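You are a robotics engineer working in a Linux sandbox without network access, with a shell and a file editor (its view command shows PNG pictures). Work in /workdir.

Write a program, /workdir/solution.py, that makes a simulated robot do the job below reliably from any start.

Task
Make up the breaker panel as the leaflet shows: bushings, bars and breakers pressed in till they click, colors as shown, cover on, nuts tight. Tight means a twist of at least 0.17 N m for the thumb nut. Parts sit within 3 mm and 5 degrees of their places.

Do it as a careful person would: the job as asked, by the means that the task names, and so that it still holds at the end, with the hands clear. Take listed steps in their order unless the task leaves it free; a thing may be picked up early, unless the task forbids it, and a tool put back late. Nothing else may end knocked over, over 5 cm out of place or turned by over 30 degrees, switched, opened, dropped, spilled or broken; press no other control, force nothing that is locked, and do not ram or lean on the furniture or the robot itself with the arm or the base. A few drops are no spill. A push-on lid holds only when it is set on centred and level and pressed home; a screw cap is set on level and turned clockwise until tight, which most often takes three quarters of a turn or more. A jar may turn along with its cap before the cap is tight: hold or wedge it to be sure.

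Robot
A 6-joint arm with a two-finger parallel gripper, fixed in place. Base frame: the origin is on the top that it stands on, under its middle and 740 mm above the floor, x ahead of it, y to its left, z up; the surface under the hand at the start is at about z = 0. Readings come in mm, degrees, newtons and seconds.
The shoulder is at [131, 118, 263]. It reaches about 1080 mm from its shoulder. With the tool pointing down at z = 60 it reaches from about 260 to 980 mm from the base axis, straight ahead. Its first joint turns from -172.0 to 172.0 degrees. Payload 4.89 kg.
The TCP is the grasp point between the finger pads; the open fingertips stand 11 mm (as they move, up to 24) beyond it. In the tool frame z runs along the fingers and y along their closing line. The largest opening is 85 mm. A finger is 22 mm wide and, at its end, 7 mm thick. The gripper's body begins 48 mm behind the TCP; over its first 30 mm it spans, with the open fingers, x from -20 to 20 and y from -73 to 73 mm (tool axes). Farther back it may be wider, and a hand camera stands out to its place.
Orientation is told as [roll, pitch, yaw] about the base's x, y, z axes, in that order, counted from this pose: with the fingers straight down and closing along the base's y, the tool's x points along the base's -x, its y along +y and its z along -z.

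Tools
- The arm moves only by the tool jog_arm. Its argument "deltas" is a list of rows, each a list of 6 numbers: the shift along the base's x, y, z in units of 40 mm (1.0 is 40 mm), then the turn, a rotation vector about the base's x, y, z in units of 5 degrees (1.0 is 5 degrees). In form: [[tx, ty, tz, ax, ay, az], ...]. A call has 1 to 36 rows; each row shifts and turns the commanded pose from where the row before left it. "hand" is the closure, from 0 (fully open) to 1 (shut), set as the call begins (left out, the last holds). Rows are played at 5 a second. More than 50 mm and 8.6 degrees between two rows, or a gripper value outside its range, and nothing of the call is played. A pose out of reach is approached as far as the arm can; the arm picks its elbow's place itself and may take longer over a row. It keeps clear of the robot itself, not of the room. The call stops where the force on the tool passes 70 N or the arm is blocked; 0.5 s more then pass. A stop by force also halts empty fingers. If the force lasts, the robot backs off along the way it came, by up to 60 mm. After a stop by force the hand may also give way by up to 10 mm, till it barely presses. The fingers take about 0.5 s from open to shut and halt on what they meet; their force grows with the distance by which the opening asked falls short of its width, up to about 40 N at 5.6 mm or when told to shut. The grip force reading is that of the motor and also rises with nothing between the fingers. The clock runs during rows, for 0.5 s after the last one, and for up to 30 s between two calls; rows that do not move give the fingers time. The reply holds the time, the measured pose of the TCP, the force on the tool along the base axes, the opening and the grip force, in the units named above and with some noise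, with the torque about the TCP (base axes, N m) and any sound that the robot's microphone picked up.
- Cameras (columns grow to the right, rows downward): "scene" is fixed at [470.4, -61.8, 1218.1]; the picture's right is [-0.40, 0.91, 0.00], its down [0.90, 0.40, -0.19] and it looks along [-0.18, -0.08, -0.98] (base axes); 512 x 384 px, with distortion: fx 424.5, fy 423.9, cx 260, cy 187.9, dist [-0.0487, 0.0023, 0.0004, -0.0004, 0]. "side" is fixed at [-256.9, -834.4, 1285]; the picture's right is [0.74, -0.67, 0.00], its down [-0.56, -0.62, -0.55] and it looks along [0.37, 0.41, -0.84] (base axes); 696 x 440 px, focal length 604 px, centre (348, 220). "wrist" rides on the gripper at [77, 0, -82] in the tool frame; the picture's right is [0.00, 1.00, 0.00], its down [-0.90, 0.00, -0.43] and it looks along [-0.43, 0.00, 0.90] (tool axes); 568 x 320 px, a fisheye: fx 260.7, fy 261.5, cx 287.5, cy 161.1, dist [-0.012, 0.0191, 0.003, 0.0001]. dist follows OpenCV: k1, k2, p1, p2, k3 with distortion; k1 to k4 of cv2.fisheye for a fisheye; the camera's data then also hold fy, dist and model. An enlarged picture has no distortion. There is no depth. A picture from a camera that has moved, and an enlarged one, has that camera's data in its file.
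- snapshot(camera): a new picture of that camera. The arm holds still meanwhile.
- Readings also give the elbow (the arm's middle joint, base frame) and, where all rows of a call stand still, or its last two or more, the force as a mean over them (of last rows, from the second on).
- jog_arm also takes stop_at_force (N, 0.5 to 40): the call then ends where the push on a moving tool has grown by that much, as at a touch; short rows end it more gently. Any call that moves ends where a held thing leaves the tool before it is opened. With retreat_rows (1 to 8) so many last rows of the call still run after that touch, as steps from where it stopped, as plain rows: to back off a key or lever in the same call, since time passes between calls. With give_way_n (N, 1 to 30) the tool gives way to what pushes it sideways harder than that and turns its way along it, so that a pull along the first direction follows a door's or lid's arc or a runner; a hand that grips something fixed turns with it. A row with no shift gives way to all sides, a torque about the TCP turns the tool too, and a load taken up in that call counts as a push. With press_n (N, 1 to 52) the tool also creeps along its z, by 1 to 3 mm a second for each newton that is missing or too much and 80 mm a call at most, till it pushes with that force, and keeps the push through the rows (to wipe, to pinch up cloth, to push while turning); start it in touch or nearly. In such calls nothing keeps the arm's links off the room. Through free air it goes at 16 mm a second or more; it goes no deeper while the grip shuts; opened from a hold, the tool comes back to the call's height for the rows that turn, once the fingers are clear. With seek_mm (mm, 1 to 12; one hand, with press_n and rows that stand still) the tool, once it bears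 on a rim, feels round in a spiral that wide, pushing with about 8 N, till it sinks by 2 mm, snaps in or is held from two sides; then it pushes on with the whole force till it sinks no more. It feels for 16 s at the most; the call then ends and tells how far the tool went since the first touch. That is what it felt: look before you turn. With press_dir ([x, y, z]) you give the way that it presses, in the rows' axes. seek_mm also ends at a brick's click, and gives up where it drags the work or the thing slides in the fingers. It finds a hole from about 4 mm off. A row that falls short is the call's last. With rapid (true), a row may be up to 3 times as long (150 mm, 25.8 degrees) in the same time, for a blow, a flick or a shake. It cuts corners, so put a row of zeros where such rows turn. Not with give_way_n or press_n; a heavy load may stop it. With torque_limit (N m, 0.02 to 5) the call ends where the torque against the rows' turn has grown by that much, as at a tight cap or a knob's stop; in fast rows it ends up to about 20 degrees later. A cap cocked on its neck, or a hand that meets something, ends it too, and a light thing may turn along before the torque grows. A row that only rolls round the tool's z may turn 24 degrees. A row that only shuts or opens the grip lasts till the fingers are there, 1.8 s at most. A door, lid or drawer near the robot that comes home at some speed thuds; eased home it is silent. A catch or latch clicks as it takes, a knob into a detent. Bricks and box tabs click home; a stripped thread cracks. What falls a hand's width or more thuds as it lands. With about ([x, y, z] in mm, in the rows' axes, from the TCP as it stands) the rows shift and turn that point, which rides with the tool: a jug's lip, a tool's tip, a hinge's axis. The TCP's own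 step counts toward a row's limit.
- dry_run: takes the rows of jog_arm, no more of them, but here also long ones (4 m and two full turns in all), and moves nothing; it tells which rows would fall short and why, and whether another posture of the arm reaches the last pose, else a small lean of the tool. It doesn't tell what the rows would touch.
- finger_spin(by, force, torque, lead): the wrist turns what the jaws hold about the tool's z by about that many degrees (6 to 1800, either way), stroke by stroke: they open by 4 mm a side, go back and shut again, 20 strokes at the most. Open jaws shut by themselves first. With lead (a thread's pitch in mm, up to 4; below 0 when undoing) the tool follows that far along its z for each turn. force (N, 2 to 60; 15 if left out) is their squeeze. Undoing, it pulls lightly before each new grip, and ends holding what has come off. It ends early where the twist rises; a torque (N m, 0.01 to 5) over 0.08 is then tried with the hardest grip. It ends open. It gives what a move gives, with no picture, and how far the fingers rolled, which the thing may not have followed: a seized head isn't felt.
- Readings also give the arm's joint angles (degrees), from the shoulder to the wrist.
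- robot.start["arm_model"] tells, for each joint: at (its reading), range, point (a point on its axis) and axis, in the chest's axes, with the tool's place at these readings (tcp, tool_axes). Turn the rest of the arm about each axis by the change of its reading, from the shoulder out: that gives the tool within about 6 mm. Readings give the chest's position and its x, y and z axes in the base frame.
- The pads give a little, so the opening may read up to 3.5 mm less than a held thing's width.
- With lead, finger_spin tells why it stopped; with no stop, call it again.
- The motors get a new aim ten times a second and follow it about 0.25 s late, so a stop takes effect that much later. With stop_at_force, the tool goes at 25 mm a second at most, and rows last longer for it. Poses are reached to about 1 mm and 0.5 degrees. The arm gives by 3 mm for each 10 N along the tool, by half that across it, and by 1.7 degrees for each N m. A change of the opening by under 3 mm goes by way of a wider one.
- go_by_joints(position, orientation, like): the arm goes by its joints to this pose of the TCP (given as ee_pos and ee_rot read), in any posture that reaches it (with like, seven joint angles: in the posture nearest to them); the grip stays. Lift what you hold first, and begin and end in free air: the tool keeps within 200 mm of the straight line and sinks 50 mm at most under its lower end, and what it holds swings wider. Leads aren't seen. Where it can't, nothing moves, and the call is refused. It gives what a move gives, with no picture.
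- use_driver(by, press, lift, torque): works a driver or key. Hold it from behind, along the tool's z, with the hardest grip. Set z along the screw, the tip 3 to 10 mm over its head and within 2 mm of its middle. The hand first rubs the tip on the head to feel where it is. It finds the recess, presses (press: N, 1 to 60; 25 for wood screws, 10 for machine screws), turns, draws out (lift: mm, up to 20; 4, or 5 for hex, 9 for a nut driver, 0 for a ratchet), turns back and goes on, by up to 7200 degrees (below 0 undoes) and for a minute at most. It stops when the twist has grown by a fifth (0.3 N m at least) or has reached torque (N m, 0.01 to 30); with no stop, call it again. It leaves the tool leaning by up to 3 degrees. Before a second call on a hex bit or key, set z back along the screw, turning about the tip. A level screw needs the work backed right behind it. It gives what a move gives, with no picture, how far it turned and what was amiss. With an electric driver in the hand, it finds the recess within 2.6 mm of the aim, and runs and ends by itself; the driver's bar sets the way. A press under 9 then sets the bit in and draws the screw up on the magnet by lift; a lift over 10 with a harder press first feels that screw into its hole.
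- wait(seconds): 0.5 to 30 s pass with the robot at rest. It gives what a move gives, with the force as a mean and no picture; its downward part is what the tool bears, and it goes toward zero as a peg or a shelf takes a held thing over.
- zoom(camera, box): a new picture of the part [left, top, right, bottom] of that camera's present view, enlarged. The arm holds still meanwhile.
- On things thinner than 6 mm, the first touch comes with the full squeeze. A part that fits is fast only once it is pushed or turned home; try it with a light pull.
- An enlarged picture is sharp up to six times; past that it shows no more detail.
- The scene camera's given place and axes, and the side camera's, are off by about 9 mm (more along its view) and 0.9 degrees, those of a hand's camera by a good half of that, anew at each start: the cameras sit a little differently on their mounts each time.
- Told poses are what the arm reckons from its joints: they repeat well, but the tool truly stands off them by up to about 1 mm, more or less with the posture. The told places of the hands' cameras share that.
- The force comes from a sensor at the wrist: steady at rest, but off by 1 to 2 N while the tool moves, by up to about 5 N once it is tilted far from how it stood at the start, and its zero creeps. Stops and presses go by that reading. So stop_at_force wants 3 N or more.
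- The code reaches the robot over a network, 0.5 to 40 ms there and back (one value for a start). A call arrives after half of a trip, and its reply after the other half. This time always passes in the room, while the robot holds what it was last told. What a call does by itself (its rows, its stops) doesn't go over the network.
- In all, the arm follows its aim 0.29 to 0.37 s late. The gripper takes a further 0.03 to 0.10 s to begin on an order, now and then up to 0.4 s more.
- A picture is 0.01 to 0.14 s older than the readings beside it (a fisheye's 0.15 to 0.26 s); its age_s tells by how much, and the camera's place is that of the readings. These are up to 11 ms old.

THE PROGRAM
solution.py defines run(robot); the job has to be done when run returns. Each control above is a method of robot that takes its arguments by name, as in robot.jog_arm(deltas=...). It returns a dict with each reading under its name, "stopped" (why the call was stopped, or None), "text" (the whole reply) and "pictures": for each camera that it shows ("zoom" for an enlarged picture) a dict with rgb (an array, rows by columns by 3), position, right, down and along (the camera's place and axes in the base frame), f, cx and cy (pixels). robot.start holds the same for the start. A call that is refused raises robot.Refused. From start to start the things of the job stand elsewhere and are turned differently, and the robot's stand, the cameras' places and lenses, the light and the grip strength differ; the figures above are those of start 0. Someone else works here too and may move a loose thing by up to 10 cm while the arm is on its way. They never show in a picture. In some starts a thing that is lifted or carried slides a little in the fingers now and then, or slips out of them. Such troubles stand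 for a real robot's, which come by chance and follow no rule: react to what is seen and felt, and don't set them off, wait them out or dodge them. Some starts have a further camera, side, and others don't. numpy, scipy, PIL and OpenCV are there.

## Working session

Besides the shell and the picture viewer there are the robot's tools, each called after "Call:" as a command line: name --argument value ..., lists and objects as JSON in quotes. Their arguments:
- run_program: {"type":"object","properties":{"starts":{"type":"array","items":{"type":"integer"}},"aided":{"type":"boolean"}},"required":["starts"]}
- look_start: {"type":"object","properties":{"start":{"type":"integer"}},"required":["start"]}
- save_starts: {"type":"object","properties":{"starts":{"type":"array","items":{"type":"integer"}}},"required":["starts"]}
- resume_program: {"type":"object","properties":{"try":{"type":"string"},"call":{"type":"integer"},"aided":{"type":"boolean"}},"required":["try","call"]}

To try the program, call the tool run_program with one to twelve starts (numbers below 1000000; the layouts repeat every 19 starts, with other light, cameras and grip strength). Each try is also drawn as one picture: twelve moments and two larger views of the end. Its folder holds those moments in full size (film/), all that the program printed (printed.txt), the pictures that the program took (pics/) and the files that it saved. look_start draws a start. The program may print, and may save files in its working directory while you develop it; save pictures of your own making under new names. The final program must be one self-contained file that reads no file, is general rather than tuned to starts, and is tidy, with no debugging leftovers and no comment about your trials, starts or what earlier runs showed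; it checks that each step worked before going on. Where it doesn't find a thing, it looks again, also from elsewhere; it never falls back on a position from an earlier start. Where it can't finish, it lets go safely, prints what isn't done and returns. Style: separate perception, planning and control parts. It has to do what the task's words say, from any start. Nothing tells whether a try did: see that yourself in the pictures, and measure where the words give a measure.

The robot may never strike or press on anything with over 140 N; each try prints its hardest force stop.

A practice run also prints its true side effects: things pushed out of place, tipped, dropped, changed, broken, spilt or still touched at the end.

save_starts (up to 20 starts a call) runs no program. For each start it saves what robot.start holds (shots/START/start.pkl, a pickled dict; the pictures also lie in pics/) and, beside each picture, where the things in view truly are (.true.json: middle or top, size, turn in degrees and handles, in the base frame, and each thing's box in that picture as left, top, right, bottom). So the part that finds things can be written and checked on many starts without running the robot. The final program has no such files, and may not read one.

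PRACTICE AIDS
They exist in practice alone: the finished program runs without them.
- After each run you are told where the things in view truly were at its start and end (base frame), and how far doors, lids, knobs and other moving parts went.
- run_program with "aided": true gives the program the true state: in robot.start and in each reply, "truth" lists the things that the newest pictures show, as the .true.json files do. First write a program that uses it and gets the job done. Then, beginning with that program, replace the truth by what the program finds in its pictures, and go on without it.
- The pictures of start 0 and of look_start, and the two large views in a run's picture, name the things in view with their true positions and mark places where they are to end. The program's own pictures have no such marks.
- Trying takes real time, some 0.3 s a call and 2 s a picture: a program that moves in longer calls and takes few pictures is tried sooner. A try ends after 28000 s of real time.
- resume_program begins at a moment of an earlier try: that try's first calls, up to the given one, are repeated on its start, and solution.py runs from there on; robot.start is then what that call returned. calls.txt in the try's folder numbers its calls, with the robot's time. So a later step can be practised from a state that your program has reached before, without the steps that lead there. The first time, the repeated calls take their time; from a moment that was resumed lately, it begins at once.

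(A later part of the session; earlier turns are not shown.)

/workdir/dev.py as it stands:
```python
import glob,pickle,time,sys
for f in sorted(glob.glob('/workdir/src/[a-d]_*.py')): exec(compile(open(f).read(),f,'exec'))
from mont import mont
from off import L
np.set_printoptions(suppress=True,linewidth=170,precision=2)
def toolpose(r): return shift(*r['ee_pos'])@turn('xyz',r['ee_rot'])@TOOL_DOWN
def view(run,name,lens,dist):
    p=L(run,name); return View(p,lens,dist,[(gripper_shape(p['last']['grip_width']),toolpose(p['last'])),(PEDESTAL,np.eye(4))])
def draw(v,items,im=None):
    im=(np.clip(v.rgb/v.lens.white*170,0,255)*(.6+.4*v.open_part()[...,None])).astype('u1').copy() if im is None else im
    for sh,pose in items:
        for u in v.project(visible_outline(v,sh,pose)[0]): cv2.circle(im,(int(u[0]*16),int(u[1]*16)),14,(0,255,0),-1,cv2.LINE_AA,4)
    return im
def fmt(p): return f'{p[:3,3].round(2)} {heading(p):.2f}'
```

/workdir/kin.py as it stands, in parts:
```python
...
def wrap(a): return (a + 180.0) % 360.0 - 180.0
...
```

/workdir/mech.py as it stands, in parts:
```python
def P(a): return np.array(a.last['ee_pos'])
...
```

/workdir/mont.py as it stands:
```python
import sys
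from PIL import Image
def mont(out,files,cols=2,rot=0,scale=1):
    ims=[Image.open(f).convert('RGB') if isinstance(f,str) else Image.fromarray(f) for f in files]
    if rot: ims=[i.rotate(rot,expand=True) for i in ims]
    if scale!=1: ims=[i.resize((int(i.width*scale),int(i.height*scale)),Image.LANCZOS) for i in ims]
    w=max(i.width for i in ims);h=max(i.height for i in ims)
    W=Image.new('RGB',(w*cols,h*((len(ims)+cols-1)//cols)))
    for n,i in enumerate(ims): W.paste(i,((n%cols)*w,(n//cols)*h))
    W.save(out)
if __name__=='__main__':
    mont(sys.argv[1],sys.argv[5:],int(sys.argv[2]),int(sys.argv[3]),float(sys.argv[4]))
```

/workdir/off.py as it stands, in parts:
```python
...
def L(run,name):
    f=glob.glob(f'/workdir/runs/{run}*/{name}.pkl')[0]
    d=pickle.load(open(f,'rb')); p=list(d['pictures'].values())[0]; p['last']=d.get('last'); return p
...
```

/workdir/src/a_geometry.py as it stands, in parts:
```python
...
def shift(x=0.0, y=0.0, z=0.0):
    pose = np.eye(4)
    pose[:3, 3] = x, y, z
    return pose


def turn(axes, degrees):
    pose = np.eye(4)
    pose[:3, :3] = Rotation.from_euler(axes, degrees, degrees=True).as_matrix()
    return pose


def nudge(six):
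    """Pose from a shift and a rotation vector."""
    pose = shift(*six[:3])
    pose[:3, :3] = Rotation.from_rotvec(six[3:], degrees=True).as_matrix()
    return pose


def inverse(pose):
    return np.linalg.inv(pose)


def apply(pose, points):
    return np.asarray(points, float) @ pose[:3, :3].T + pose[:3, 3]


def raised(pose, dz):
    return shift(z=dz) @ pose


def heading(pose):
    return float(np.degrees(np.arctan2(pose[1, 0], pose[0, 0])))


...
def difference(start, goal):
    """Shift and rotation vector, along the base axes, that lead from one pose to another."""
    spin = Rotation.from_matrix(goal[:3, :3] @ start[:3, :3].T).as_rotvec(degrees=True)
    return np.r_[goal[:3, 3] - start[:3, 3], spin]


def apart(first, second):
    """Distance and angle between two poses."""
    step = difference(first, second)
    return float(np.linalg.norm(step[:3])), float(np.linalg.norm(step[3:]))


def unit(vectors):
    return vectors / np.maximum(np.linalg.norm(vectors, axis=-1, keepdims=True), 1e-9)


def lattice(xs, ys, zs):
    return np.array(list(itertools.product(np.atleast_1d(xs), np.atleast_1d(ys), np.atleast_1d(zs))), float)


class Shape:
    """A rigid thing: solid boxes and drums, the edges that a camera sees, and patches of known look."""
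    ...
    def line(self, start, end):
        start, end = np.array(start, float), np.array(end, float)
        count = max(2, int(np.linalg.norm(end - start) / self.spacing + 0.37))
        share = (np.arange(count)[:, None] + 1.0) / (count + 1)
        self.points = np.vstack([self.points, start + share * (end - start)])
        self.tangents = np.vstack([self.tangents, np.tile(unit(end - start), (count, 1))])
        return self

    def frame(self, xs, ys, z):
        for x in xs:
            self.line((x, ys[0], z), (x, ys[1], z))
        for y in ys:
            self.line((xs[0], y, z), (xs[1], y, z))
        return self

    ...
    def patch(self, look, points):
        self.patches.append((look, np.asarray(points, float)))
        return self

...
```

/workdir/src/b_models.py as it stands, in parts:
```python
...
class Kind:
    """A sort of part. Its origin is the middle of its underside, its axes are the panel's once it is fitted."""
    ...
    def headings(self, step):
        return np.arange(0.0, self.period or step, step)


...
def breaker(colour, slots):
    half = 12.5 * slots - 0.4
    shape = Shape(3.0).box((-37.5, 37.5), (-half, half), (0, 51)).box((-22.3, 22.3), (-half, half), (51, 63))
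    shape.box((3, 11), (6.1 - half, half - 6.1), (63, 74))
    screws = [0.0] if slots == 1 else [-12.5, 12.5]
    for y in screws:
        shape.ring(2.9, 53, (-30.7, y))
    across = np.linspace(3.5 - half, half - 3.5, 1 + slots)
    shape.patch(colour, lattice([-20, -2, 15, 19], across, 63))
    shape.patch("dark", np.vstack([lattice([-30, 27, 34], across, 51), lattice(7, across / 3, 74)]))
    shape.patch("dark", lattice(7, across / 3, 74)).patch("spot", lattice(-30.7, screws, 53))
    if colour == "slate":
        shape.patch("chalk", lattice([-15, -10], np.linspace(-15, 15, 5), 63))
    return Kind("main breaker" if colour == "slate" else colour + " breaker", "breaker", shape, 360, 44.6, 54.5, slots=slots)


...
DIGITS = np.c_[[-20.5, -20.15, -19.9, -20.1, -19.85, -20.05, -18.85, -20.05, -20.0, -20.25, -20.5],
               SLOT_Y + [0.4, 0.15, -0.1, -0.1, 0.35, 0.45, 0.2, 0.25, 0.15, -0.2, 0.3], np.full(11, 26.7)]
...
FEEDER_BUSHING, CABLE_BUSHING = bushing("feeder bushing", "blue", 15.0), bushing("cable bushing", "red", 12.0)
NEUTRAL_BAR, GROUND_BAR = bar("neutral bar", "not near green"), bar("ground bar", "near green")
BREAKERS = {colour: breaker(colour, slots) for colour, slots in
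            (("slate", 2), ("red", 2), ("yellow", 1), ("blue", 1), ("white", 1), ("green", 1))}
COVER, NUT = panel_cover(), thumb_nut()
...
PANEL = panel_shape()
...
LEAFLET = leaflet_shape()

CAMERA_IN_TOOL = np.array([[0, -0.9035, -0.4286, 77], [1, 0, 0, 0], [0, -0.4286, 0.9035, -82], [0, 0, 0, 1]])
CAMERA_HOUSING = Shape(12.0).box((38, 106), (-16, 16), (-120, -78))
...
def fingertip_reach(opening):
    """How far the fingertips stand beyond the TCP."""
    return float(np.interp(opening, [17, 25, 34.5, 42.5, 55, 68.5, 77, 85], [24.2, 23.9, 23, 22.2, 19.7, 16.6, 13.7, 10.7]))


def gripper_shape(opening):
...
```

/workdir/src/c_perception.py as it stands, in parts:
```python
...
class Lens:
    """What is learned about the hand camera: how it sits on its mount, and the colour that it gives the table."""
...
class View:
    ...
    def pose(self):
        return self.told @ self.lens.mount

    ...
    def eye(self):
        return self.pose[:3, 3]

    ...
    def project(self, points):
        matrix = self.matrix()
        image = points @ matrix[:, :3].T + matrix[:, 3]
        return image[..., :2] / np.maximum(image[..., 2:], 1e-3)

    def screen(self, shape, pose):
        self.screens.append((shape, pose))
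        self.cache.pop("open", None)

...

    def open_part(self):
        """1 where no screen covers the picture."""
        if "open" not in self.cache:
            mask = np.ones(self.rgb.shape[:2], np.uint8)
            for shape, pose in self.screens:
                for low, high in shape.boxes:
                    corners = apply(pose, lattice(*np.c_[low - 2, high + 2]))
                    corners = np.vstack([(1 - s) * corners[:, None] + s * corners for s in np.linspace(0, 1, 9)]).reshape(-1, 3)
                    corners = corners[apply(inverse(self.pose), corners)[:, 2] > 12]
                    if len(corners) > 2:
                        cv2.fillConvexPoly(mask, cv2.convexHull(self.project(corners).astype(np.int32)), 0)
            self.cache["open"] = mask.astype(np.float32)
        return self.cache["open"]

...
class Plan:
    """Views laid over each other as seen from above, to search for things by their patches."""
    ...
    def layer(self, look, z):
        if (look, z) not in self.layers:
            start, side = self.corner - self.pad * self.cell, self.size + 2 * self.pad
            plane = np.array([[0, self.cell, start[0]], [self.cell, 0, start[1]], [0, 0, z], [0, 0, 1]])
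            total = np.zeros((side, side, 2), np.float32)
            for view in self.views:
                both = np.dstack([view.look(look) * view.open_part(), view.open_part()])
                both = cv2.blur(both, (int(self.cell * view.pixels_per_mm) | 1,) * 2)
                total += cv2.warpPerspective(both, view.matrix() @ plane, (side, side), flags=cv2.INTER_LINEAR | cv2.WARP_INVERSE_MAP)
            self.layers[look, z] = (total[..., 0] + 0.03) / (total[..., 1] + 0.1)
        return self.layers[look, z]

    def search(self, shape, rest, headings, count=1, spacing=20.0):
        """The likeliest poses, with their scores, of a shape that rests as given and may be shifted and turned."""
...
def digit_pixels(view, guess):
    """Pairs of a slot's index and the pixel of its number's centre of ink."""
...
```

```bash
cd /workdir; cat > t3.py <<'EOF'
from dev import *
for s in (2,7,11,13):
    run=f'009_start{s}'
    for n in [f'cal{i}' for i in range(6)]+['sv1','hv_main_breaker']:
        v=view(run,n,Lens(),300); p=L(run,n)
        print(s,n,difference(toolpose(p['last'])@CAMERA_IN_TOOL,v.told),p['age_s'])
EOF
python t3.py
```

```text
2 cal0 [-1.05 -0.5  -0.64 -0.17  0.01  0.03] 0.212
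2 cal1 [-0.88 -0.67 -0.56 -0.1  -0.05 -0.05] 0.205
2 cal2 [-0.43 -0.59 -0.12 -0.05 -0.05 -0.03] 0.221
2 cal3 [-0.58 -0.52 -0.25  0.04 -0.03  0.01] 0.203
2 cal4 [-0.8  -0.25 -0.17  0.06  0.05 -0.02] 0.229
2 cal5 [-0.82 -0.82 -0.54  0.09  0.   -0.05] 0.201
2 sv1 [-0.88 -0.77 -0.51 -0.01 -0.09  0.04] 0.23
2 hv_main_breaker [-0.77 -0.7  -0.4  -0.16  0.02 -0.02] 0.233
7 cal0 [ 1.09  0.13 -0.48 -0.08 -0.   -0.04] 0.18
7 cal1 [ 0.85  0.19 -0.26 -0.03 -0.08 -0.05] 0.183
7 cal2 [ 1.08 -0.27 -0.43  0.05 -0.09  0.02] 0.176
7 cal3 [ 0.93 -0.25 -0.4   0.09 -0.1   0.04] 0.17
7 cal4 [ 0.9   0.31 -0.47  0.21 -0.03 -0.05] 0.186
7 cal5 [ 0.98 -0.04 -0.28  0.13  0.01  0.06] 0.179
7 sv1 [ 1.23 -0.23 -0.4   0.06 -0.08  0.06] 0.185
7 hv_main_breaker [ 1.15 -0.18 -0.53 -0.07  0.01 -0.02] 0.176
11 cal0 [ 0.87  0.2  -0.62 -0.12  0.09 -0.01] 0.177
11 cal1 [ 0.78  0.26 -0.28 -0.05 -0.02  0.05] 0.202
11 cal2 [ 0.74  0.14 -0.1  -0.06 -0.11  0.03] 0.203
11 cal3 [ 0.55  0.36 -0.65 -0.01 -0.06  0.01] 0.205
11 cal4 [ 1.03  0.37 -0.1   0.11 -0.03  0.03] 0.184
11 cal5 [ 1.05 -0.12 -0.54  0.09  0.05  0.04] 0.185
11 sv1 [ 0.6   0.09 -0.5   0.05 -0.09  0.02] 0.198
11 hv_main_breaker [ 0.53  0.16 -0.27 -0.12 -0.02  0.07] 0.203
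13 cal0 [ 0.44 -0.07 -0.36 -0.06  0.06 -0.02] 0.22
13 cal1 [ 0.83  0.3  -0.42  0.03 -0.   -0.03] 0.232
13 cal2 [ 0.71  0.12 -0.67  0.05 -0.06  0.02] 0.221
13 cal3 [ 1.07  0.2  -0.87  0.09 -0.11  0.03] 0.2
13 cal4 [ 0.95  0.27 -0.53  0.16 -0.01 -0.04] 0.202
13 cal5 [ 0.74 -0.14 -0.5   0.23  0.07  0.01] 0.214
13 sv1 [ 0.93  0.15 -0.5   0.09 -0.08 -0.03] 0.203
13 hv_main_breaker [ 0.8  -0.1  -0.4  -0.03  0.04 -0.03] 0.202
```

```bash
cd /workdir; sed -i 's/\[0, -0.4286, 0.9035, -82\]/[0, -0.4286, 0.9035, -81.6]/' src/b_models.py; cat > t.py <<'EOF'
from dev import *
KINDS=[COVER,FEEDER_BUSHING,CABLE_BUSHING,NUT,NEUTRAL_BAR,GROUND_BAR,*BREAKERS.values()]
CN={'cable bushing':4,'thumb nut':2,'yellow breaker':3,'blue breaker':2}
for s in (2,7,11,13):
    run=f'009_start{s}'; m,w,P,l=pickle.load(open(f'runs/{run}/calib.pkl','rb')); lens=Lens(m,w); t0=time.time()
    T=pickle.load(open(f'runs/{run}/truth.pkl','rb'))
    sv=[view(run,f'sv{i}',lens,540) for i in range(6)]
    for v in sv: v.screen(PANEL,P); v.screen(LEAFLET,l)
    plan=Plan(sv,P[:3,3],620,2)
    for k in KINDS:
        n=CN.get(k.name,1); F=plan.search(k.shape,shift(z=P[2,3]),k.headings(3 if k is COVER else 6),n+2,30)
        tt=[t for t in T if t['name'].endswith(k.name)]
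        o=[]
        for sc,p in F:
            d=[np.hypot(*(p[:2,3]-t['centre'][:2])) for t in tt]
            if d and min(d)<15: t=tt[np.argmin(d)]; o.append(f"{sc:.2f}*({min(d):.0f},{wrap(heading(p)-t['yaw']-90) if k.period else 0:.0f})")
            else: o.append(f'{sc:.2f}@{p[0,3]:.0f},{p[1,3]:.0f}')
        print(s,k.name,' '.join(o))
    print(round(time.time()-t0,1))
EOF
python t.py
```

```text
2 cover 0.79*(4,0) 0.28@273,211 0.21@299,-547
2 feeder bushing 0.73*(7,0) 0.60@441,-529 0.46@305,-685
2 cable bushing 0.59*(2,0) 0.50*(4,0) 0.50@463,-661 0.46*(4,0) 0.44*(3,0) 0.39@495,-659
2 thumb nut 0.84@525,31 0.73@537,119 0.47@345,43 0.43@415,-585
2 neutral bar 0.45*(0,1) 0.37@-185,-409 0.36@-183,-371
2 ground bar 0.47*(6,179) 0.17@177,-677 0.17@183,-593
2 main breaker 0.26*(4,-3) 0.25@271,-607 0.18@279,-425
2 red breaker 0.56*(6,5) 0.15@447,-601 0.11@477,-607
2 yellow breaker 0.63*(5,7) 0.56@389,-557 0.50*(3,-3) 0.24@261,-557 0.20@419,-567
2 blue breaker 0.71*(6,2) 0.69*(5,3) 0.24@391,-531 0.24@297,-621
2 white breaker 0.36@249,-617 0.30@217,-567 0.30@267,-497
2 green breaker 0.48*(4,-4) 0.20@285,-445 0.18@311,-469
6.0
7 cover 0.92*(6,-0) 0.30@381,-660 0.26@291,238
7 feeder bushing 0.71*(3,0) 0.62@261,-688 0.61@411,-524
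7 cable bushing 0.45*(1,0) 0.44*(0,0) 0.37*(2,0) 0.36*(2,0) 0.36@751,388 0.28@405,-710
7 thumb nut 0.91@549,82 0.90@547,148 0.49@515,-594 0.32@475,-588
7 neutral bar 0.33@-175,-374 0.32@-161,-408 0.32*(1,-2)
7 ground bar 0.13@111,-576 0.09@119,-612 0.07@317,-480
7 main breaker 0.05@275,-362 0.04@443,-534 0.03*(2,-2)
7 red breaker 0.63*(6,11) 0.08@377,-618 0.06@349,-640
7 yellow breaker 0.66@483,-568 0.63*(0,-4) 0.36*(3,3) 0.17@277,-618 0.16@445,-542
7 blue breaker 0.64*(2,5) 0.38*(6,7) 0.16@253,-628 0.16@437,-530
7 white breaker 0.44*(12,-24) 0.31@431,-544 0.25@409,-444
7 green breaker 0.43*(3,3) 0.08@255,-620 0.07@265,-374
5.8
11 cover 0.90*(8,0) 0.25@237,239 0.21@359,-613
11 feeder bushing 0.60*(5,0) 0.41@471,-513 0.32@365,-673
11 cable bushing 0.52*(1,0) 0.52*(1,0) 0.50@501,-685 0.49*(1,0) 0.46*(1,0) 0.33@745,387
11 thumb nut 0.86@525,109 0.78@589,163 0.43@527,-579 0.42@485,-575
11 neutral bar 0.40*(0,179) 0.32@175,-793 0.32@-179,-369
11 ground bar 0.11*(12,179) 0.06@271,-499 0.05@169,-511
11 main breaker 0.06@463,-583 0.06*(0,-5) 0.05@289,-369
11 red breaker 0.73*(4,6) 0.17@483,-601 0.09@465,-627
11 yellow breaker 0.69*(1,4) 0.59@479,-559 0.53*(6,11) 0.18@457,-581 0.18@453,-543
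11 blue breaker 0.67*(2,4) 0.65*(2,3) 0.21@437,-525 0.15@315,-625
11 white breaker 0.45*(2,3) 0.31@281,-497 0.30@441,-569
11 green breaker 0.54*(2,5) 0.22@275,-449 0.14@293,-507
6.3
13 cover 0.87*(4,-1) 0.24@303,-618 0.24@257,226
13 feeder bushing 0.70*(4,0) 0.69@419,-526 0.54@299,-664
13 cable bushing 0.45*(2,0) 0.43*(0,0) 0.42*(0,0) 0.42*(2,0) 0.35@433,-624 0.27@407,-642
13 thumb nut 0.91@529,26 0.65@631,60 0.63@353,138 0.53@417,-576
13 neutral bar 0.66*(3,-176) 0.44@55,-410 0.42@69,-340
13 ground bar 0.33*(10,178) 0.17@187,-596 0.15@191,-524
13 main breaker 0.29*(2,-5) 0.13@281,-606 0.13@383,-464
13 red breaker 0.39*(3,6) 0.14@405,-576 0.06@443,-594
13 yellow breaker 0.38@395,-550 0.35*(9,-42) 0.33*(3,-2) 0.20@425,-546 0.18@289,-562
13 blue breaker 0.42*(9,-41) 0.26*(7,10) 0.18@393,-486 0.17@275,-608
13 white breaker 0.37*(13,-24) 0.27@375,-524 0.27@277,-604
13 green breaker 0.37*(4,3) 0.13@301,-434 0.10@277,-490
6.0
```

```bash
cd /workdir; python - <<'EOF'
s=open('src/c_perception.py').read()
s=s.replace('''    def open_part(self):
        """1 where no screen covers the picture."""
        if "open" not in self.cache:
            mask = np.ones(self.rgb.shape[:2], np.uint8)
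''','''    def weights(self):
        """How much each pixel counts: most where it looks straight down, nothing where a screen covers it."""
        if "weights" not in self.cache:
            rows, columns = np.indices(self.rgb.shape[:2])
            rays = unit(np.dstack([columns - self.middle[0], rows - self.middle[1], np.full(rows.shape, self.focal)]))
            weights = (np.clip(-rays @ self.pose[2, :3], 0, 1) ** 10).astype(np.float32)
''').replace("cv2.fillConvexPoly(mask,","cv2.fillConvexPoly(weights,").replace('''self.cache["open"] = mask.astype(np.float32)
        return self.cache["open"]''','''self.cache["weights"] = weights
        return self.cache["weights"]''').replace('pop("open"','pop("weights"').replace("open_part()","weights()").replace("(total[..., 0] + 0.03) / (total[..., 1] + 0.1)","(total[..., 0] + 3e-4) / (total[..., 1] + 1e-3)")
open('src/c_perception.py','w').write(s)
s=open('src/b_models.py').read()
a=s.index("    shape.patch(colour, lattice([-20, -2, 15, 19]"); b=s.index('    return Kind("main breaker"')
s=s[:a]+'''    shape.patch(colour, lattice([-21, -2, 0], across, 63)).patch(colour, lattice([15, 19], across, 63))
    shape.patch("dark", lattice([-34, -27], across, 51)).patch("dark", lattice([28, 34], across, 51))
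    shape.patch("dark", lattice(7, across / 3, 74)).patch("near spot", lattice(-30.7, screws, 53))
    shape.patch("near ink" if colour in ("yellow", "white") else "near chalk", lattice([-15, -10], across * 0.6, 63))
'''+s[b:]
open('src/b_models.py','w').write(s)
EOF
sed -i 's/(.6+.4\*v.open_part()\[...,None\])/(.6+.4*(v.weights()>0)[...,None])/' dev.py
cat > t2.py <<'EOF'
from dev import *
for s in (2,7,11,13):
    run=f'009_start{s}'; m,w,guess,l=pickle.load(open(f'runs/{run}/calib.pkl','rb')); lens=Lens(m,w)
    cv=[view(run,f'cal{i}',lens,d) for i,d in enumerate((330,300,400,270,340,330)) if i!=2]
    S=[(v,*p) for v in cv for p in digit_pixels(v,guess)]; guess=shift(*guess[:3,3])
    def misses(x):
        lens.mount=nudge(x[:6]); D=apply(guess@shift(*x[6:9]),DIGITS)
        return np.concatenate([(v.project(D[i])-p)/v.pixels_per_mm for v,i,p in S])
    r=least_squares(misses,np.r_[difference(np.eye(4),m),np.zeros(3)],loss='cauchy',f_scale=.25); P=guess@shift(*r.x[6:9]); print(r.x,fmt(P))
    pickle.dump((nudge(r.x[:6]),w,P,l),open(f'runs/{run}/calib.pkl','wb'))
EOF
python t2.py; python t.py
```

```text
[-4.37  3.11  0.23 -0.12 -0.06  0.6  -0.03  0.06  0.04] [ 293.03 -190.88    1.07] 0.00
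[-0.78  2.92 10.1   0.28 -0.36 -0.24  0.03 -0.04  0.16] [ 295.36 -189.83    0.26] 0.00
[-2.42 -5.52  6.23 -0.03 -0.13 -0.21  0.05 -0.15  0.07] [ 294.82 -189.4     2.11] 0.00
[ -0.93   3.79 -10.99   0.33  -0.03   0.44   0.01   0.03   0.06] [ 294.73 -189.63    1.03] 0.00
2 cover 0.98*(6,0) 0.33@265,215 0.27@263,153
2 feeder bushing 0.92*(4,0) 0.71@445,-529 0.52@305,-673
2 cable bushing 0.76*(2,0) 0.74*(2,0) 0.73*(3,0) 0.72*(1,0) 0.52@467,-659 0.41@497,-655
2 thumb nut 1.00@525,33 1.00@535,119 0.59@341,105 0.56@281,-605
2 neutral bar 0.73*(12,1) 0.56@-183,-413 0.50@121,-335
2 ground bar 0.62*(2,179) 0.22@189,-595 0.22@181,-677
2 main breaker 0.54@273,-605 0.51*(5,-3) 0.47@279,-425
2 red breaker 0.34*(12,-7) 0.02@477,-647 0.02@435,-605
2 yellow breaker 0.77@393,-555 0.66*(2,-3) 0.59*(1,7) 0.07@423,-567 0.03@247,-591
2 blue breaker 0.83*(2,-3) 0.79*(2,2) 0.04@397,-529 0.00@507,-637
2 white breaker 0.34*(2,1) 0.16@249,-595 0.12@425,-521
2 green breaker 0.49*(4,2) 0.01@309,-479 0.00@507,-637
7.5
7 cover 1.00*(6,-0) 0.37@383,-660 0.28@285,240
7 feeder bushing 0.89*(1,0) 0.72@261,-684 0.70@409,-524
7 cable bushing 0.68*(1,0) 0.64*(0,0) 0.58*(2,0) 0.55*(1,0) 0.35@751,388 0.31@403,-714
7 thumb nut 0.99@547,148 0.98@549,84 0.56@515,-594 0.43@253,-410
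7 neutral bar 0.43@-165,-396 0.37@-181,-364 0.36@191,-788
7 ground bar 0.10@111,-576 0.08@323,-490 0.07@119,-610
7 main breaker 0.10*(2,4) 0.08@397,-464 0.06@455,-538
7 red breaker 0.02*(6,5) 0.00@349,-642 0.00@371,-618
7 yellow breaker 0.74*(2,-4) 0.67@485,-568 0.19*(5,3) 0.00@467,-542 0.00@263,-582
7 blue breaker 0.29*(0,-1) 0.06*(8,7) 0.00@291,-362 0.00@255,-360
7 white breaker 0.19*(4,6) 0.10@411,-512 0.09@433,-544
7 green breaker 0.07*(2,-3) 0.00@297,-360 0.00@265,-494
7.0
11 cover 1.00*(7,0) 0.27@237,243 0.26@245,183
11 feeder bushing 0.92*(3,0) 0.44@467,-517 0.34@343,-673
11 cable bushing 0.77*(2,0) 0.76*(1,0) 0.76*(1,0) 0.69*(1,0) 0.58@501,-685 0.35@745,387
11 thumb nut 1.00@525,111 0.88@587,165 0.51@485,-575 0.45@339,89
11 neutral bar 0.43@-175,-413 0.43@-175,-367 0.42@199,-753
11 ground bar 0.12*(13,179) 0.08@281,-495 0.06@211,-451
11 main breaker 0.29*(2,1) 0.28@465,-575 0.08@447,-477
11 red breaker 0.13*(6,0) 0.00@477,-593 0.00@463,-623
11 yellow breaker 0.63*(3,4) 0.61@479,-559 0.33*(4,5) 0.03@449,-561 0.00@847,-375
11 blue breaker 0.65*(1,4) 0.50*(2,3) 0.04@433,-517 0.00@437,-483
11 white breaker 0.43*(2,9) 0.10@423,-429 0.05@277,-599
11 green breaker 0.22*(2,-1) 0.00@25,393 0.00@735,-635
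7.9
13 cover 0.97*(6,-1) 0.30@305,-618 0.28@263,226
13 feeder bushing 0.88*(2,0) 0.83@421,-528 0.55@301,-664
13 cable bushing 0.69*(1,0) 0.63*(0,0) 0.63*(0,0) 0.55*(2,0) 0.48@413,-640 0.29@437,-620
13 thumb nut 1.00@527,28 0.61@353,132 0.58@419,-574 0.53@631,62
13 neutral bar 0.91*(0,-176) 0.54@-179,-404 0.51@59,-412
13 ground bar 0.50*(2,178) 0.26@193,-536 0.17@187,-608
13 main breaker 0.50*(5,1) 0.36@279,-604 0.23@383,-462
13 red breaker 0.19*(4,12) 0.03@409,-572 0.01@379,-574
13 yellow breaker 0.39@397,-550 0.37*(2,4) 0.19*(7,0) 0.04@427,-552 0.03@255,-598
13 blue breaker 0.40*(1,7) 0.15*(2,4) 0.03@289,-616 0.02@371,-496
13 white breaker 0.23*(3,-0) 0.12@369,-570 0.12@303,-480
13 green breaker 0.27*(3,9) 0.00@323,-446 0.00@435,-622
7.6
```

```bash
cd /workdir; cat > src/d_planning.py <<'EOF'


# ======================================================================================
# Planning
# ======================================================================================

SHOULDER = np.array([60.0, 0.0, 263.0])
UPPER_ARM, FOREARM, SIDE_STEP, WRIST, HAND = 425.0, 392.0, 134.0, 100.0, 242.0
JOINT_LIMITS = np.array([(-160, 160), (-50, 108), (15, 157.5), (-64, 270), (-165, 165), (-171, 171)], float)
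MAST_FOOT, MAST_RADIUS = np.array([-80.0, -173.0]), 48.0
WALK = np.linspace(0, 1, 6)[:, None]


def joints_for(pose, flipped):
    """The six joint angles for a pose of the tool, with the wrist flipped or not; None if out of range."""
    centre, sign = pose[:3, 3] - HAND * pose[:3, 2] - SHOULDER, -1 if flipped else 1
    radius = np.hypot(*centre[:2])
    if radius < SIDE_STEP + 20:
        return None
    pan = np.degrees(np.arctan2(centre[1], centre[0]) - np.arcsin(SIDE_STEP / radius))
    back = turn("z", -pan)[:3, :3]
    x_axis, y_axis, z_axis = (back @ pose[:3, :3]).T
    link = np.arctan2(sign * z_axis[0], sign * z_axis[2]) - np.pi / 2
    along = np.array([np.sin(link), 0, np.cos(link)])
    out, _, up = back @ centre - WRIST * along
    cosine = (out ** 2 + up ** 2 - UPPER_ARM ** 2 - FOREARM ** 2) / (2 * UPPER_ARM * FOREARM)
    if abs(cosine) > 1:
        return None
    elbow = np.arccos(cosine)
    lift = np.arctan2(out, up) - np.arctan2(FOREARM * np.sin(elbow), UPPER_ARM + FOREARM * cosine)
    pitch = (np.degrees(lift + elbow - link) + 166) % 360 - 76
    joints = np.array([pan, np.degrees(lift), np.degrees(elbow), pitch, sign * np.degrees(np.arccos(z_axis[1])),
                       np.degrees(np.arctan2(along @ y_axis, -along @ x_axis))])
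    return joints if np.all((joints >= JOINT_LIMITS[:, 0]) & (joints <= JOINT_LIMITS[:, 1])) else None


def posture(joints):
    """The tool's pose, and the arm's links from the base outward as rows of balls (x, y, z, radius)."""
    lift, elbow, pitch, swing, roll = np.radians(joints[1:])
    plane, side = turn("z", joints[0])[:3, :3], turn("z", joints[0])[:3, 1]

    def ray(angle):
        return plane @ [np.sin(angle), 0, np.cos(angle)]

    link = lift + elbow + np.pi / 2 - pitch
    bend = SHOULDER + UPPER_ARM * ray(lift)
    wrist = bend + FOREARM * ray(lift + elbow)
    centre = wrist + SIDE_STEP * side + WRIST * ray(link)
    z_axis = np.cos(swing) * side + np.sin(swing) * ray(link + np.pi / 2)
    x_axis = -np.cos(roll) * ray(link) - np.sin(roll) * np.cross(z_axis, ray(link))
    pose = shift(*(centre + HAND * z_axis))
    pose[:3, :3] = np.c_[x_axis, np.cross(z_axis, x_axis), z_axis]
    middle = (bend + wrist) / 2 + 7 * side
    links = [(SHOULDER - 150 * UP, SHOULDER, 72), (SHOULDER, SHOULDER + 160 * side, 62),
             (SHOULDER + 138 * side, bend + 138 * side, 54), (bend + 27 * side, bend + 147 * side, 55),
             (bend + 7 * side, middle, 38), (middle, wrist + 7 * side, 38), (wrist - 13 * side, wrist + 127 * side, 40),
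             (centre - 110 * ray(link), centre, 42), (centre - 25 * z_axis, centre + 80 * z_axis, 42)]
    return pose, np.array([np.c_[start + WALK * (end - start), np.full(len(WALK), radius)] for start, end, radius in links])


def solids(shape):
    """A shape's boxes, with each drum as three boxes turned against each other."""
    found = [(np.eye(4), *box) for box in shape.boxes]
    for (radius, bottom, top), angle in itertools.product(shape.drums, (0, 60, 120)):
        found.append((turn("z", angle), np.array([-radius, -0.58 * radius, bottom]), np.array([radius, 0.58 * radius, top])))
    return found


class Space:
    """Tells how far the arm, with its hand open so wide and what it holds, stays from the things around it."""

    def __init__(self, things, opening, load=None):
        boxes = [(inverse(pose @ place), low, high) for shape, pose in things for place, low, high in solids(shape)]
        self.frames, self.lows, self.highs = (np.array(column) for column in zip(*boxes))
        self.hand = np.vstack([gripper_shape(opening).points, CAMERA_HOUSING.points])
        if load is not None:
            self.hand = np.vstack([self.hand, apply(load[1], load[0].points[::2])])

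    def distances(self, points, chosen=slice(None)):
        frames = self.frames[chosen]
        local = points @ frames[:, :3, :3].transpose(0, 2, 1) + frames[:, None, :3, 3]
        outside = np.maximum(np.maximum(self.lows[chosen, None] - local, local - self.highs[chosen, None]), 0)
        return np.sqrt((outside ** 2).sum(2))

    def clearance(self, joints):
        if joints is None:
            return -1.0
        pose, links = posture(joints)
        hand, outer, inner = apply(pose, self.hand), links[3:].reshape(-1, 4), links[:7].reshape(-1, 4)
        if (np.linalg.norm(outer[:, :2] - MAST_FOOT, axis=1) - outer[:, 3]).min() < MAST_RADIUS:
            return -1.0
        if (np.linalg.norm(hand[::9, None] - inner[:, :3], axis=2) - inner[:, 3]).min() < 15:
            return -1.0
        near = self.distances(hand[::25]).min(1) < 110
        arm_gap = (self.distances(outer[:, :3]) - outer[:, 3]).min() - 8
        return float(min(arm_gap, self.distances(hand, near).min(initial=60)))

    def gap(self, pose, flipped):
        return self.clearance(joints_for(pose, flipped))

    def route(self, start, goal, flipped):
        """Legs, each a list of poses, that lead up, across by the joints and down to the goal; None if there are none."""
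        for margin, height in itertools.product((22, 8), (0, 140, 170, 200, 240, 280, 330, 400, 450)):
            ends = [raised(pose, max(0, height - pose[2, 3])) for pose in (start, goal)]
            first, last = (joints_for(pose, flipped) for pose in ends)
            if first is None or last is None:
                continue
            count = int(max(apart(*ends)[0] / 22, np.abs(last - first).max() / 4)) + 2
            across = [first + share * (last - first) for share in np.linspace(0, 1, count)]
            upright = [raised(low, dz) for low, high in zip((start, goal), ends) for dz in np.arange(30, high[2, 3] - low[2, 3], 30)]
            if all(self.clearance(joints) >= margin for joints in across) and all(self.gap(pose, flipped) >= 3 for pose in upright):
                return [[ends[0]], [posture(joints)[0] for joints in across], [goal]]
        return None


def camera_station(target, distance, azimuth, slant):
    """The tool's pose at which the camera looks at a target, heading along the azimuth and slanted from straight down."""
    pose = turn("z", azimuth) @ turn("y", 25.4 - slant) @ TOOL_DOWN
    camera = pose @ CAMERA_IN_TOOL
    pose[:3, 3] = np.asarray(target) - distance * camera[:3, 2] - camera[:3, 3]
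    return pose


def bearing(point):
    return float(np.degrees(np.arctan2(point[1] - SHOULDER[1], point[0] - SHOULDER[0])))


def grip(kind, yaw, lean=0.0, along=0.0):
    """The tool's pose in a part's frame. It closes along y at yaw 0 and leans about its closing line."""
    height = kind.grip_height + 9 * abs(np.sin(np.radians(lean)))
    return (shift(kind.grip_offset, along, height) @ turn("z", yaw) @ turn("y", lean) @ TOOL_DOWN
            @ shift(z=-fingertip_reach(kind.grip_width)))


def tool_for(goal, held, kind, near):
    """The tool's pose that brings a held part to a goal; of the equal ones, the nearest to a given pose."""
    angles = kind.headings(0.5 if kind.period == 0 else 360) if kind.period == 360 else np.arange(0, 360, kind.period or 0.5)
    return min((goal @ turn("z", angle) @ inverse(held) for angle in angles), key=lambda pose: -np.trace(pose[:3, :3].T @ near[:3, :3]))
EOF
python - <<'EOF'
s=open('/workdir/src/d_planning.py').read()
s=s.replace("    angles = kind.headings(0.5 if kind.period == 0 else 360) if kind.period == 360 else np.arange(0, 360, kind.period or 0.5)\n","    angles = np.arange(0, 360, kind.period or 1)\n")
open('/workdir/src/d_planning.py','w').write(s)
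EOF
cat > t.py <<'EOF'
from dev import *
P=shift(294,-190.5)
for fl in (0,1):
    T=shift(400,-100,100)@turn('zyx',[30,10,-5])@TOOL_DOWN; q=joints_for(T,fl); print(q,apart(posture(q)[0],T))
def fine(w):
    tip=fingertip_reach(w); prof=[(0,0),(7,0),(7,6),(13.5,6),(13.5,36),(17,36.8),(20.8,39),(23.5,40.5),(27.3,42.3),(32.5,47.3),(37.4,50.7),(68-w/2,tip+62),(68-w/2,tip+85)]
    pts=[]
    for (a,h),(b,k) in zip(prof,prof[1:]):
        for s in np.linspace(0,1,12):
            l,hh=a+s*(b-a),h+s*(k-h); hw=14 if hh>=36 else 11 if l<=7 else 7.5
            for x in (-hw,0,hw):
                for sg in (-1,1): pts.append((x,sg*(w/2+l),tip-hh))
    g=gripper_shape(w).points
    return np.vstack([pts,g[g[:,2]<-70],CAMERA_HOUSING.points])
thick=Shape().box((-150,-95),(-220,220),(0,82)).box((109,160),(-220,220),(0,82)).box((-150,160),(163,220),(0,82)).box((-150,160),(-220,-163),(0,82))
for s in PANEL_SOLIDS[5:]: thick.box(*s)
if __name__=='__main__':
  for hi,(hx,hy) in enumerate(HOLES):
    k=FEEDER_BUSHING if hi==0 else CABLE_BUSHING
    sp=Space([(thick,P)],k.grip_width+7); sp.hand=fine(k.grip_width+7)
    for lean in (0,10,15,20,25,30):
        R=[]
        for sg in ((1,-1) if lean else (1,)):
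            for yaw in range(-180,180,5):
                T=P@shift(hx,hy,12)@grip(k,yaw,sg*lean); q=joints_for(T,False)
                if q is not None and joints_for(raised(T,110),False) is not None: R.append((round(min(sp.distances(apply(raised(T,dz),sp.hand)).min() for dz in (0,6,15)),1),yaw,sg*lean,q[[2,5]].round().tolist()))
        R.sort(reverse=True); print(hi,R[:4])
        if R[0][0]>8: break
EOF
python t.py; cp t.py finemodel.py
```

```text
[-31.8    8.66 140.16 142.86  99.47 -60.87] (2.654806748448295e-13, 9.411167928620511e-14)
[-31.8   30.54 109.85 -45.56 -99.47 119.13] (1.8691461090676719e-13, 3.1592646779827266e-14)
0 [(np.float64(0.0), 175, 0, [154.0, 146.0]), (np.float64(0.0), 170, 0, [154.0, 151.0]), (np.float64(0.0), 165, 0, [154.0, 156.0]), (np.float64(0.0), 160, 0, [154.0, 161.0])]
0 [(np.float64(0.0), 175, -10, [146.0, 151.0]), (np.float64(0.0), 170, -10, [146.0, 155.0]), (np.float64(0.0), 165, -10, [146.0, 160.0]), (np.float64(0.0), 160, -10, [146.0, 164.0])]
0 [(np.float64(0.0), 175, -15, [142.0, 153.0]), (np.float64(0.0), 170, -15, [142.0, 157.0]), (np.float64(0.0), 165, -15, [142.0, 161.0]), (np.float64(0.0), 160, -15, [142.0, 165.0])]
0 [(np.float64(0.0), 175, -20, [138.0, 155.0]), (np.float64(0.0), 170, -20, [138.0, 159.0]), (np.float64(0.0), 165, -20, [138.0, 163.0]), (np.float64(0.0), 160, -20, [138.0, 166.0])]
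0 [(np.float64(0.0), 175, -25, [134.0, 157.0]), (np.float64(0.0), 170, -25, [134.0, 161.0]), (np.float64(0.0), 165, -25, [134.0, 164.0]), (np.float64(0.0), 160, -25, [134.0, 168.0])]
0 [(np.float64(0.0), 175, -30, [131.0, 159.0]), (np.float64(0.0), 170, -30, [130.0, 163.0]), (np.float64(0.0), 165, -30, [130.0, 166.0]), (np.float64(0.0), 160, -30, [130.0, 169.0])]
1 [(np.float64(20.0), 0, 0, [150.0, -48.0]), (np.float64(20.0), -180, 0, [150.0, 132.0]), (np.float64(16.2), 175, 0, [150.0, 137.0]), (np.float64(16.2), 5, 0, [150.0, -53.0])]
2 [(np.float64(20.0), 0, 0, [146.0, -54.0]), (np.float64(20.0), -180, 0, [146.0, 126.0]), (np.float64(16.2), 175, 0, [146.0, 131.0]), (np.float64(16.2), 5, 0, [146.0, -59.0])]
3 [(np.float64(20.0), 0, 0, [140.0, -59.0]), (np.float64(20.0), -180, 0, [140.0, 121.0]), (np.float64(16.2), 175, 0, [140.0, 126.0]), (np.float64(16.2), 5, 0, [140.0, -64.0])]
4 [(np.float64(0.0), 175, 0, [134.0, 122.0]), (np.float64(0.0), 170, 0, [134.0, 127.0]), (np.float64(0.0), 165, 0, [134.0, 132.0]), (np.float64(0.0), 160, 0, [134.0, 137.0])]
4 [(np.float64(0.0), 175, 10, [140.0, 116.0]), (np.float64(0.0), 175, -10, [128.0, 127.0]), (np.float64(0.0), 170, 10, [140.0, 122.0]), (np.float64(0.0), 170, -10, [128.0, 132.0])]
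4 [(np.float64(0.0), 175, 15, [142.0, 113.0]), (np.float64(0.0), 175, -15, [125.0, 130.0]), (np.float64(0.0), 170, 15, [143.0, 119.0]), (np.float64(0.0), 170, -15, [124.0, 134.0])]
4 [(np.float64(0.7), 135, 20, [148.0, 158.0]), (np.float64(0.7), -45, -20, [148.0, -22.0]), (np.float64(0.0), 175, 20, [144.0, 111.0]), (np.float64(0.0), 175, -20, [122.0, 133.0])]
4 [(np.float64(2.6), 135, 25, [151.0, 157.0]), (np.float64(2.6), -45, -25, [151.0, -23.0]), (np.float64(1.7), 140, 25, [151.0, 151.0]), (np.float64(1.7), -40, -25, [151.0, -29.0])]
4 [(np.float64(2.0), 135, 30, [153.0, 156.0]), (np.float64(2.0), -45, -30, [153.0, -24.0]), (np.float64(1.6), 140, 30, [153.0, 150.0]), (np.float64(1.6), -40, -30, [153.0, -30.0])]
```

```bash
cd /workdir; cat > t.py <<'EOF'
from finemodel import *
for hi,fl in ((0,0),(0,1),(4,0),(4,1)):
    hx,hy=HOLES[hi]; k=FEEDER_BUSHING if hi==0 else CABLE_BUSHING
    sp=Space([(thick,P)],k.grip_width+7); sp.hand=fine(k.grip_width+7)
    for lean in (15,20,25,30,35,40):
        R=[]
        for sg in (1,-1):
            for yaw in range(-180,180,3):
                T=P@shift(hx,hy,12)@grip(k,yaw,sg*lean); q=joints_for(T,fl)
                if q is not None and joints_for(raised(T,110),fl) is not None: R.append((round(float(min(sp.distances(apply(raised(T,dz),sp.hand)).min() for dz in (0,6,15))),1),yaw,sg*lean,q[[2,3,5]].round().tolist()))
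        R.sort(reverse=True)
        if R[0][0]>0: print(hi,fl,R[:3])
EOF
python t.py
```

```text
[-31.8    8.66 140.16 142.86  99.47 -60.87] (2.654806748448295e-13, 9.411167928620511e-14)
[-31.8   30.54 109.85 -45.56 -99.47 119.13] (1.8691461090676719e-13, 3.1592646779827266e-14)
0 1 [(2.0, 36, -15, [130.0, -23.0, 91.0]), (2.0, -144, 15, [130.0, -23.0, -89.0]), (1.0, 33, -15, [131.0, -22.0, 94.0])]
0 1 [(2.9, 39, -20, [132.0, -24.0, 82.0]), (2.9, -141, 20, [132.0, -24.0, -98.0]), (1.8, 36, -20, [132.0, -22.0, 85.0])]
0 1 [(3.0, 36, -25, [134.0, -22.0, 79.0]), (3.0, -144, 25, [134.0, -22.0, -101.0]), (2.3, 39, -25, [133.0, -24.0, 76.0])]
0 1 [(1.9, 36, -30, [135.0, -22.0, 72.0]), (1.9, -144, 30, [135.0, -22.0, -108.0]), (1.7, 39, -30, [134.0, -24.0, 70.0])]
0 1 [(1.8, 36, -35, [136.0, -23.0, 65.0]), (1.8, -144, 35, [136.0, -23.0, -115.0]), (1.0, 39, -35, [135.0, -25.0, 63.0])]
0 1 [(1.4, 33, -40, [138.0, -22.0, 61.0]), (1.4, -147, 40, [138.0, -22.0, -119.0]), (1.3, 36, -40, [136.0, -24.0, 58.0])]
4 0 [(1.1, 138, 20, [148.0, 194.0, 154.0]), (1.1, -42, -20, [148.0, 194.0, -26.0]), (0.7, 135, 20, [148.0, 195.0, 158.0])]
4 0 [(2.6, 135, 25, [151.0, 206.0, 157.0]), (2.6, -45, -25, [151.0, 206.0, -23.0]), (2.5, 138, 25, [151.0, 205.0, 153.0])]
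4 0 [(2.0, 135, 30, [153.0, 218.0, 156.0]), (2.0, -45, -30, [153.0, 218.0, -24.0]), (1.6, 132, 30, [153.0, 219.0, 160.0])]
4 0 [(1.8, 138, 35, [155.0, 229.0, 152.0]), (1.8, -42, -35, [155.0, 229.0, -28.0]), (1.5, 135, 35, [155.0, 231.0, 156.0])]
4 0 [(0.2, -57, -40, [154.0, 246.0, -8.0]), (0.0, 177, 40, [151.0, 186.0, 95.0]), (0.0, 177, -40, [109.0, 114.0, 143.0])]
4 1 [(1.1, 138, 20, [118.0, -15.0, -26.0]), (1.1, -42, -20, [118.0, -15.0, 154.0]), (0.7, 135, 20, [118.0, -15.0, -22.0])]
4 1 [(2.6, 135, 25, [123.0, -8.0, -23.0]), (2.6, -45, -25, [123.0, -8.0, 157.0]), (2.5, 138, 25, [122.0, -9.0, -27.0])]
4 1 [(2.0, 135, 30, [127.0, -1.0, -24.0]), (2.0, -45, -30, [127.0, -1.0, 156.0]), (1.6, 132, 30, [127.0, -1.0, -20.0])]
4 1 [(1.8, 138, 35, [131.0, 5.0, -28.0]), (1.8, -42, -35, [131.0, 5.0, 152.0]), (1.5, 135, 35, [131.0, 6.0, -24.0])]
4 1 [(1.6, 138, 40, [134.0, 12.0, -29.0]), (1.6, -42, -40, [134.0, 12.0, 151.0]), (1.1, 141, 40, [134.0, 10.0, -33.0])]
```

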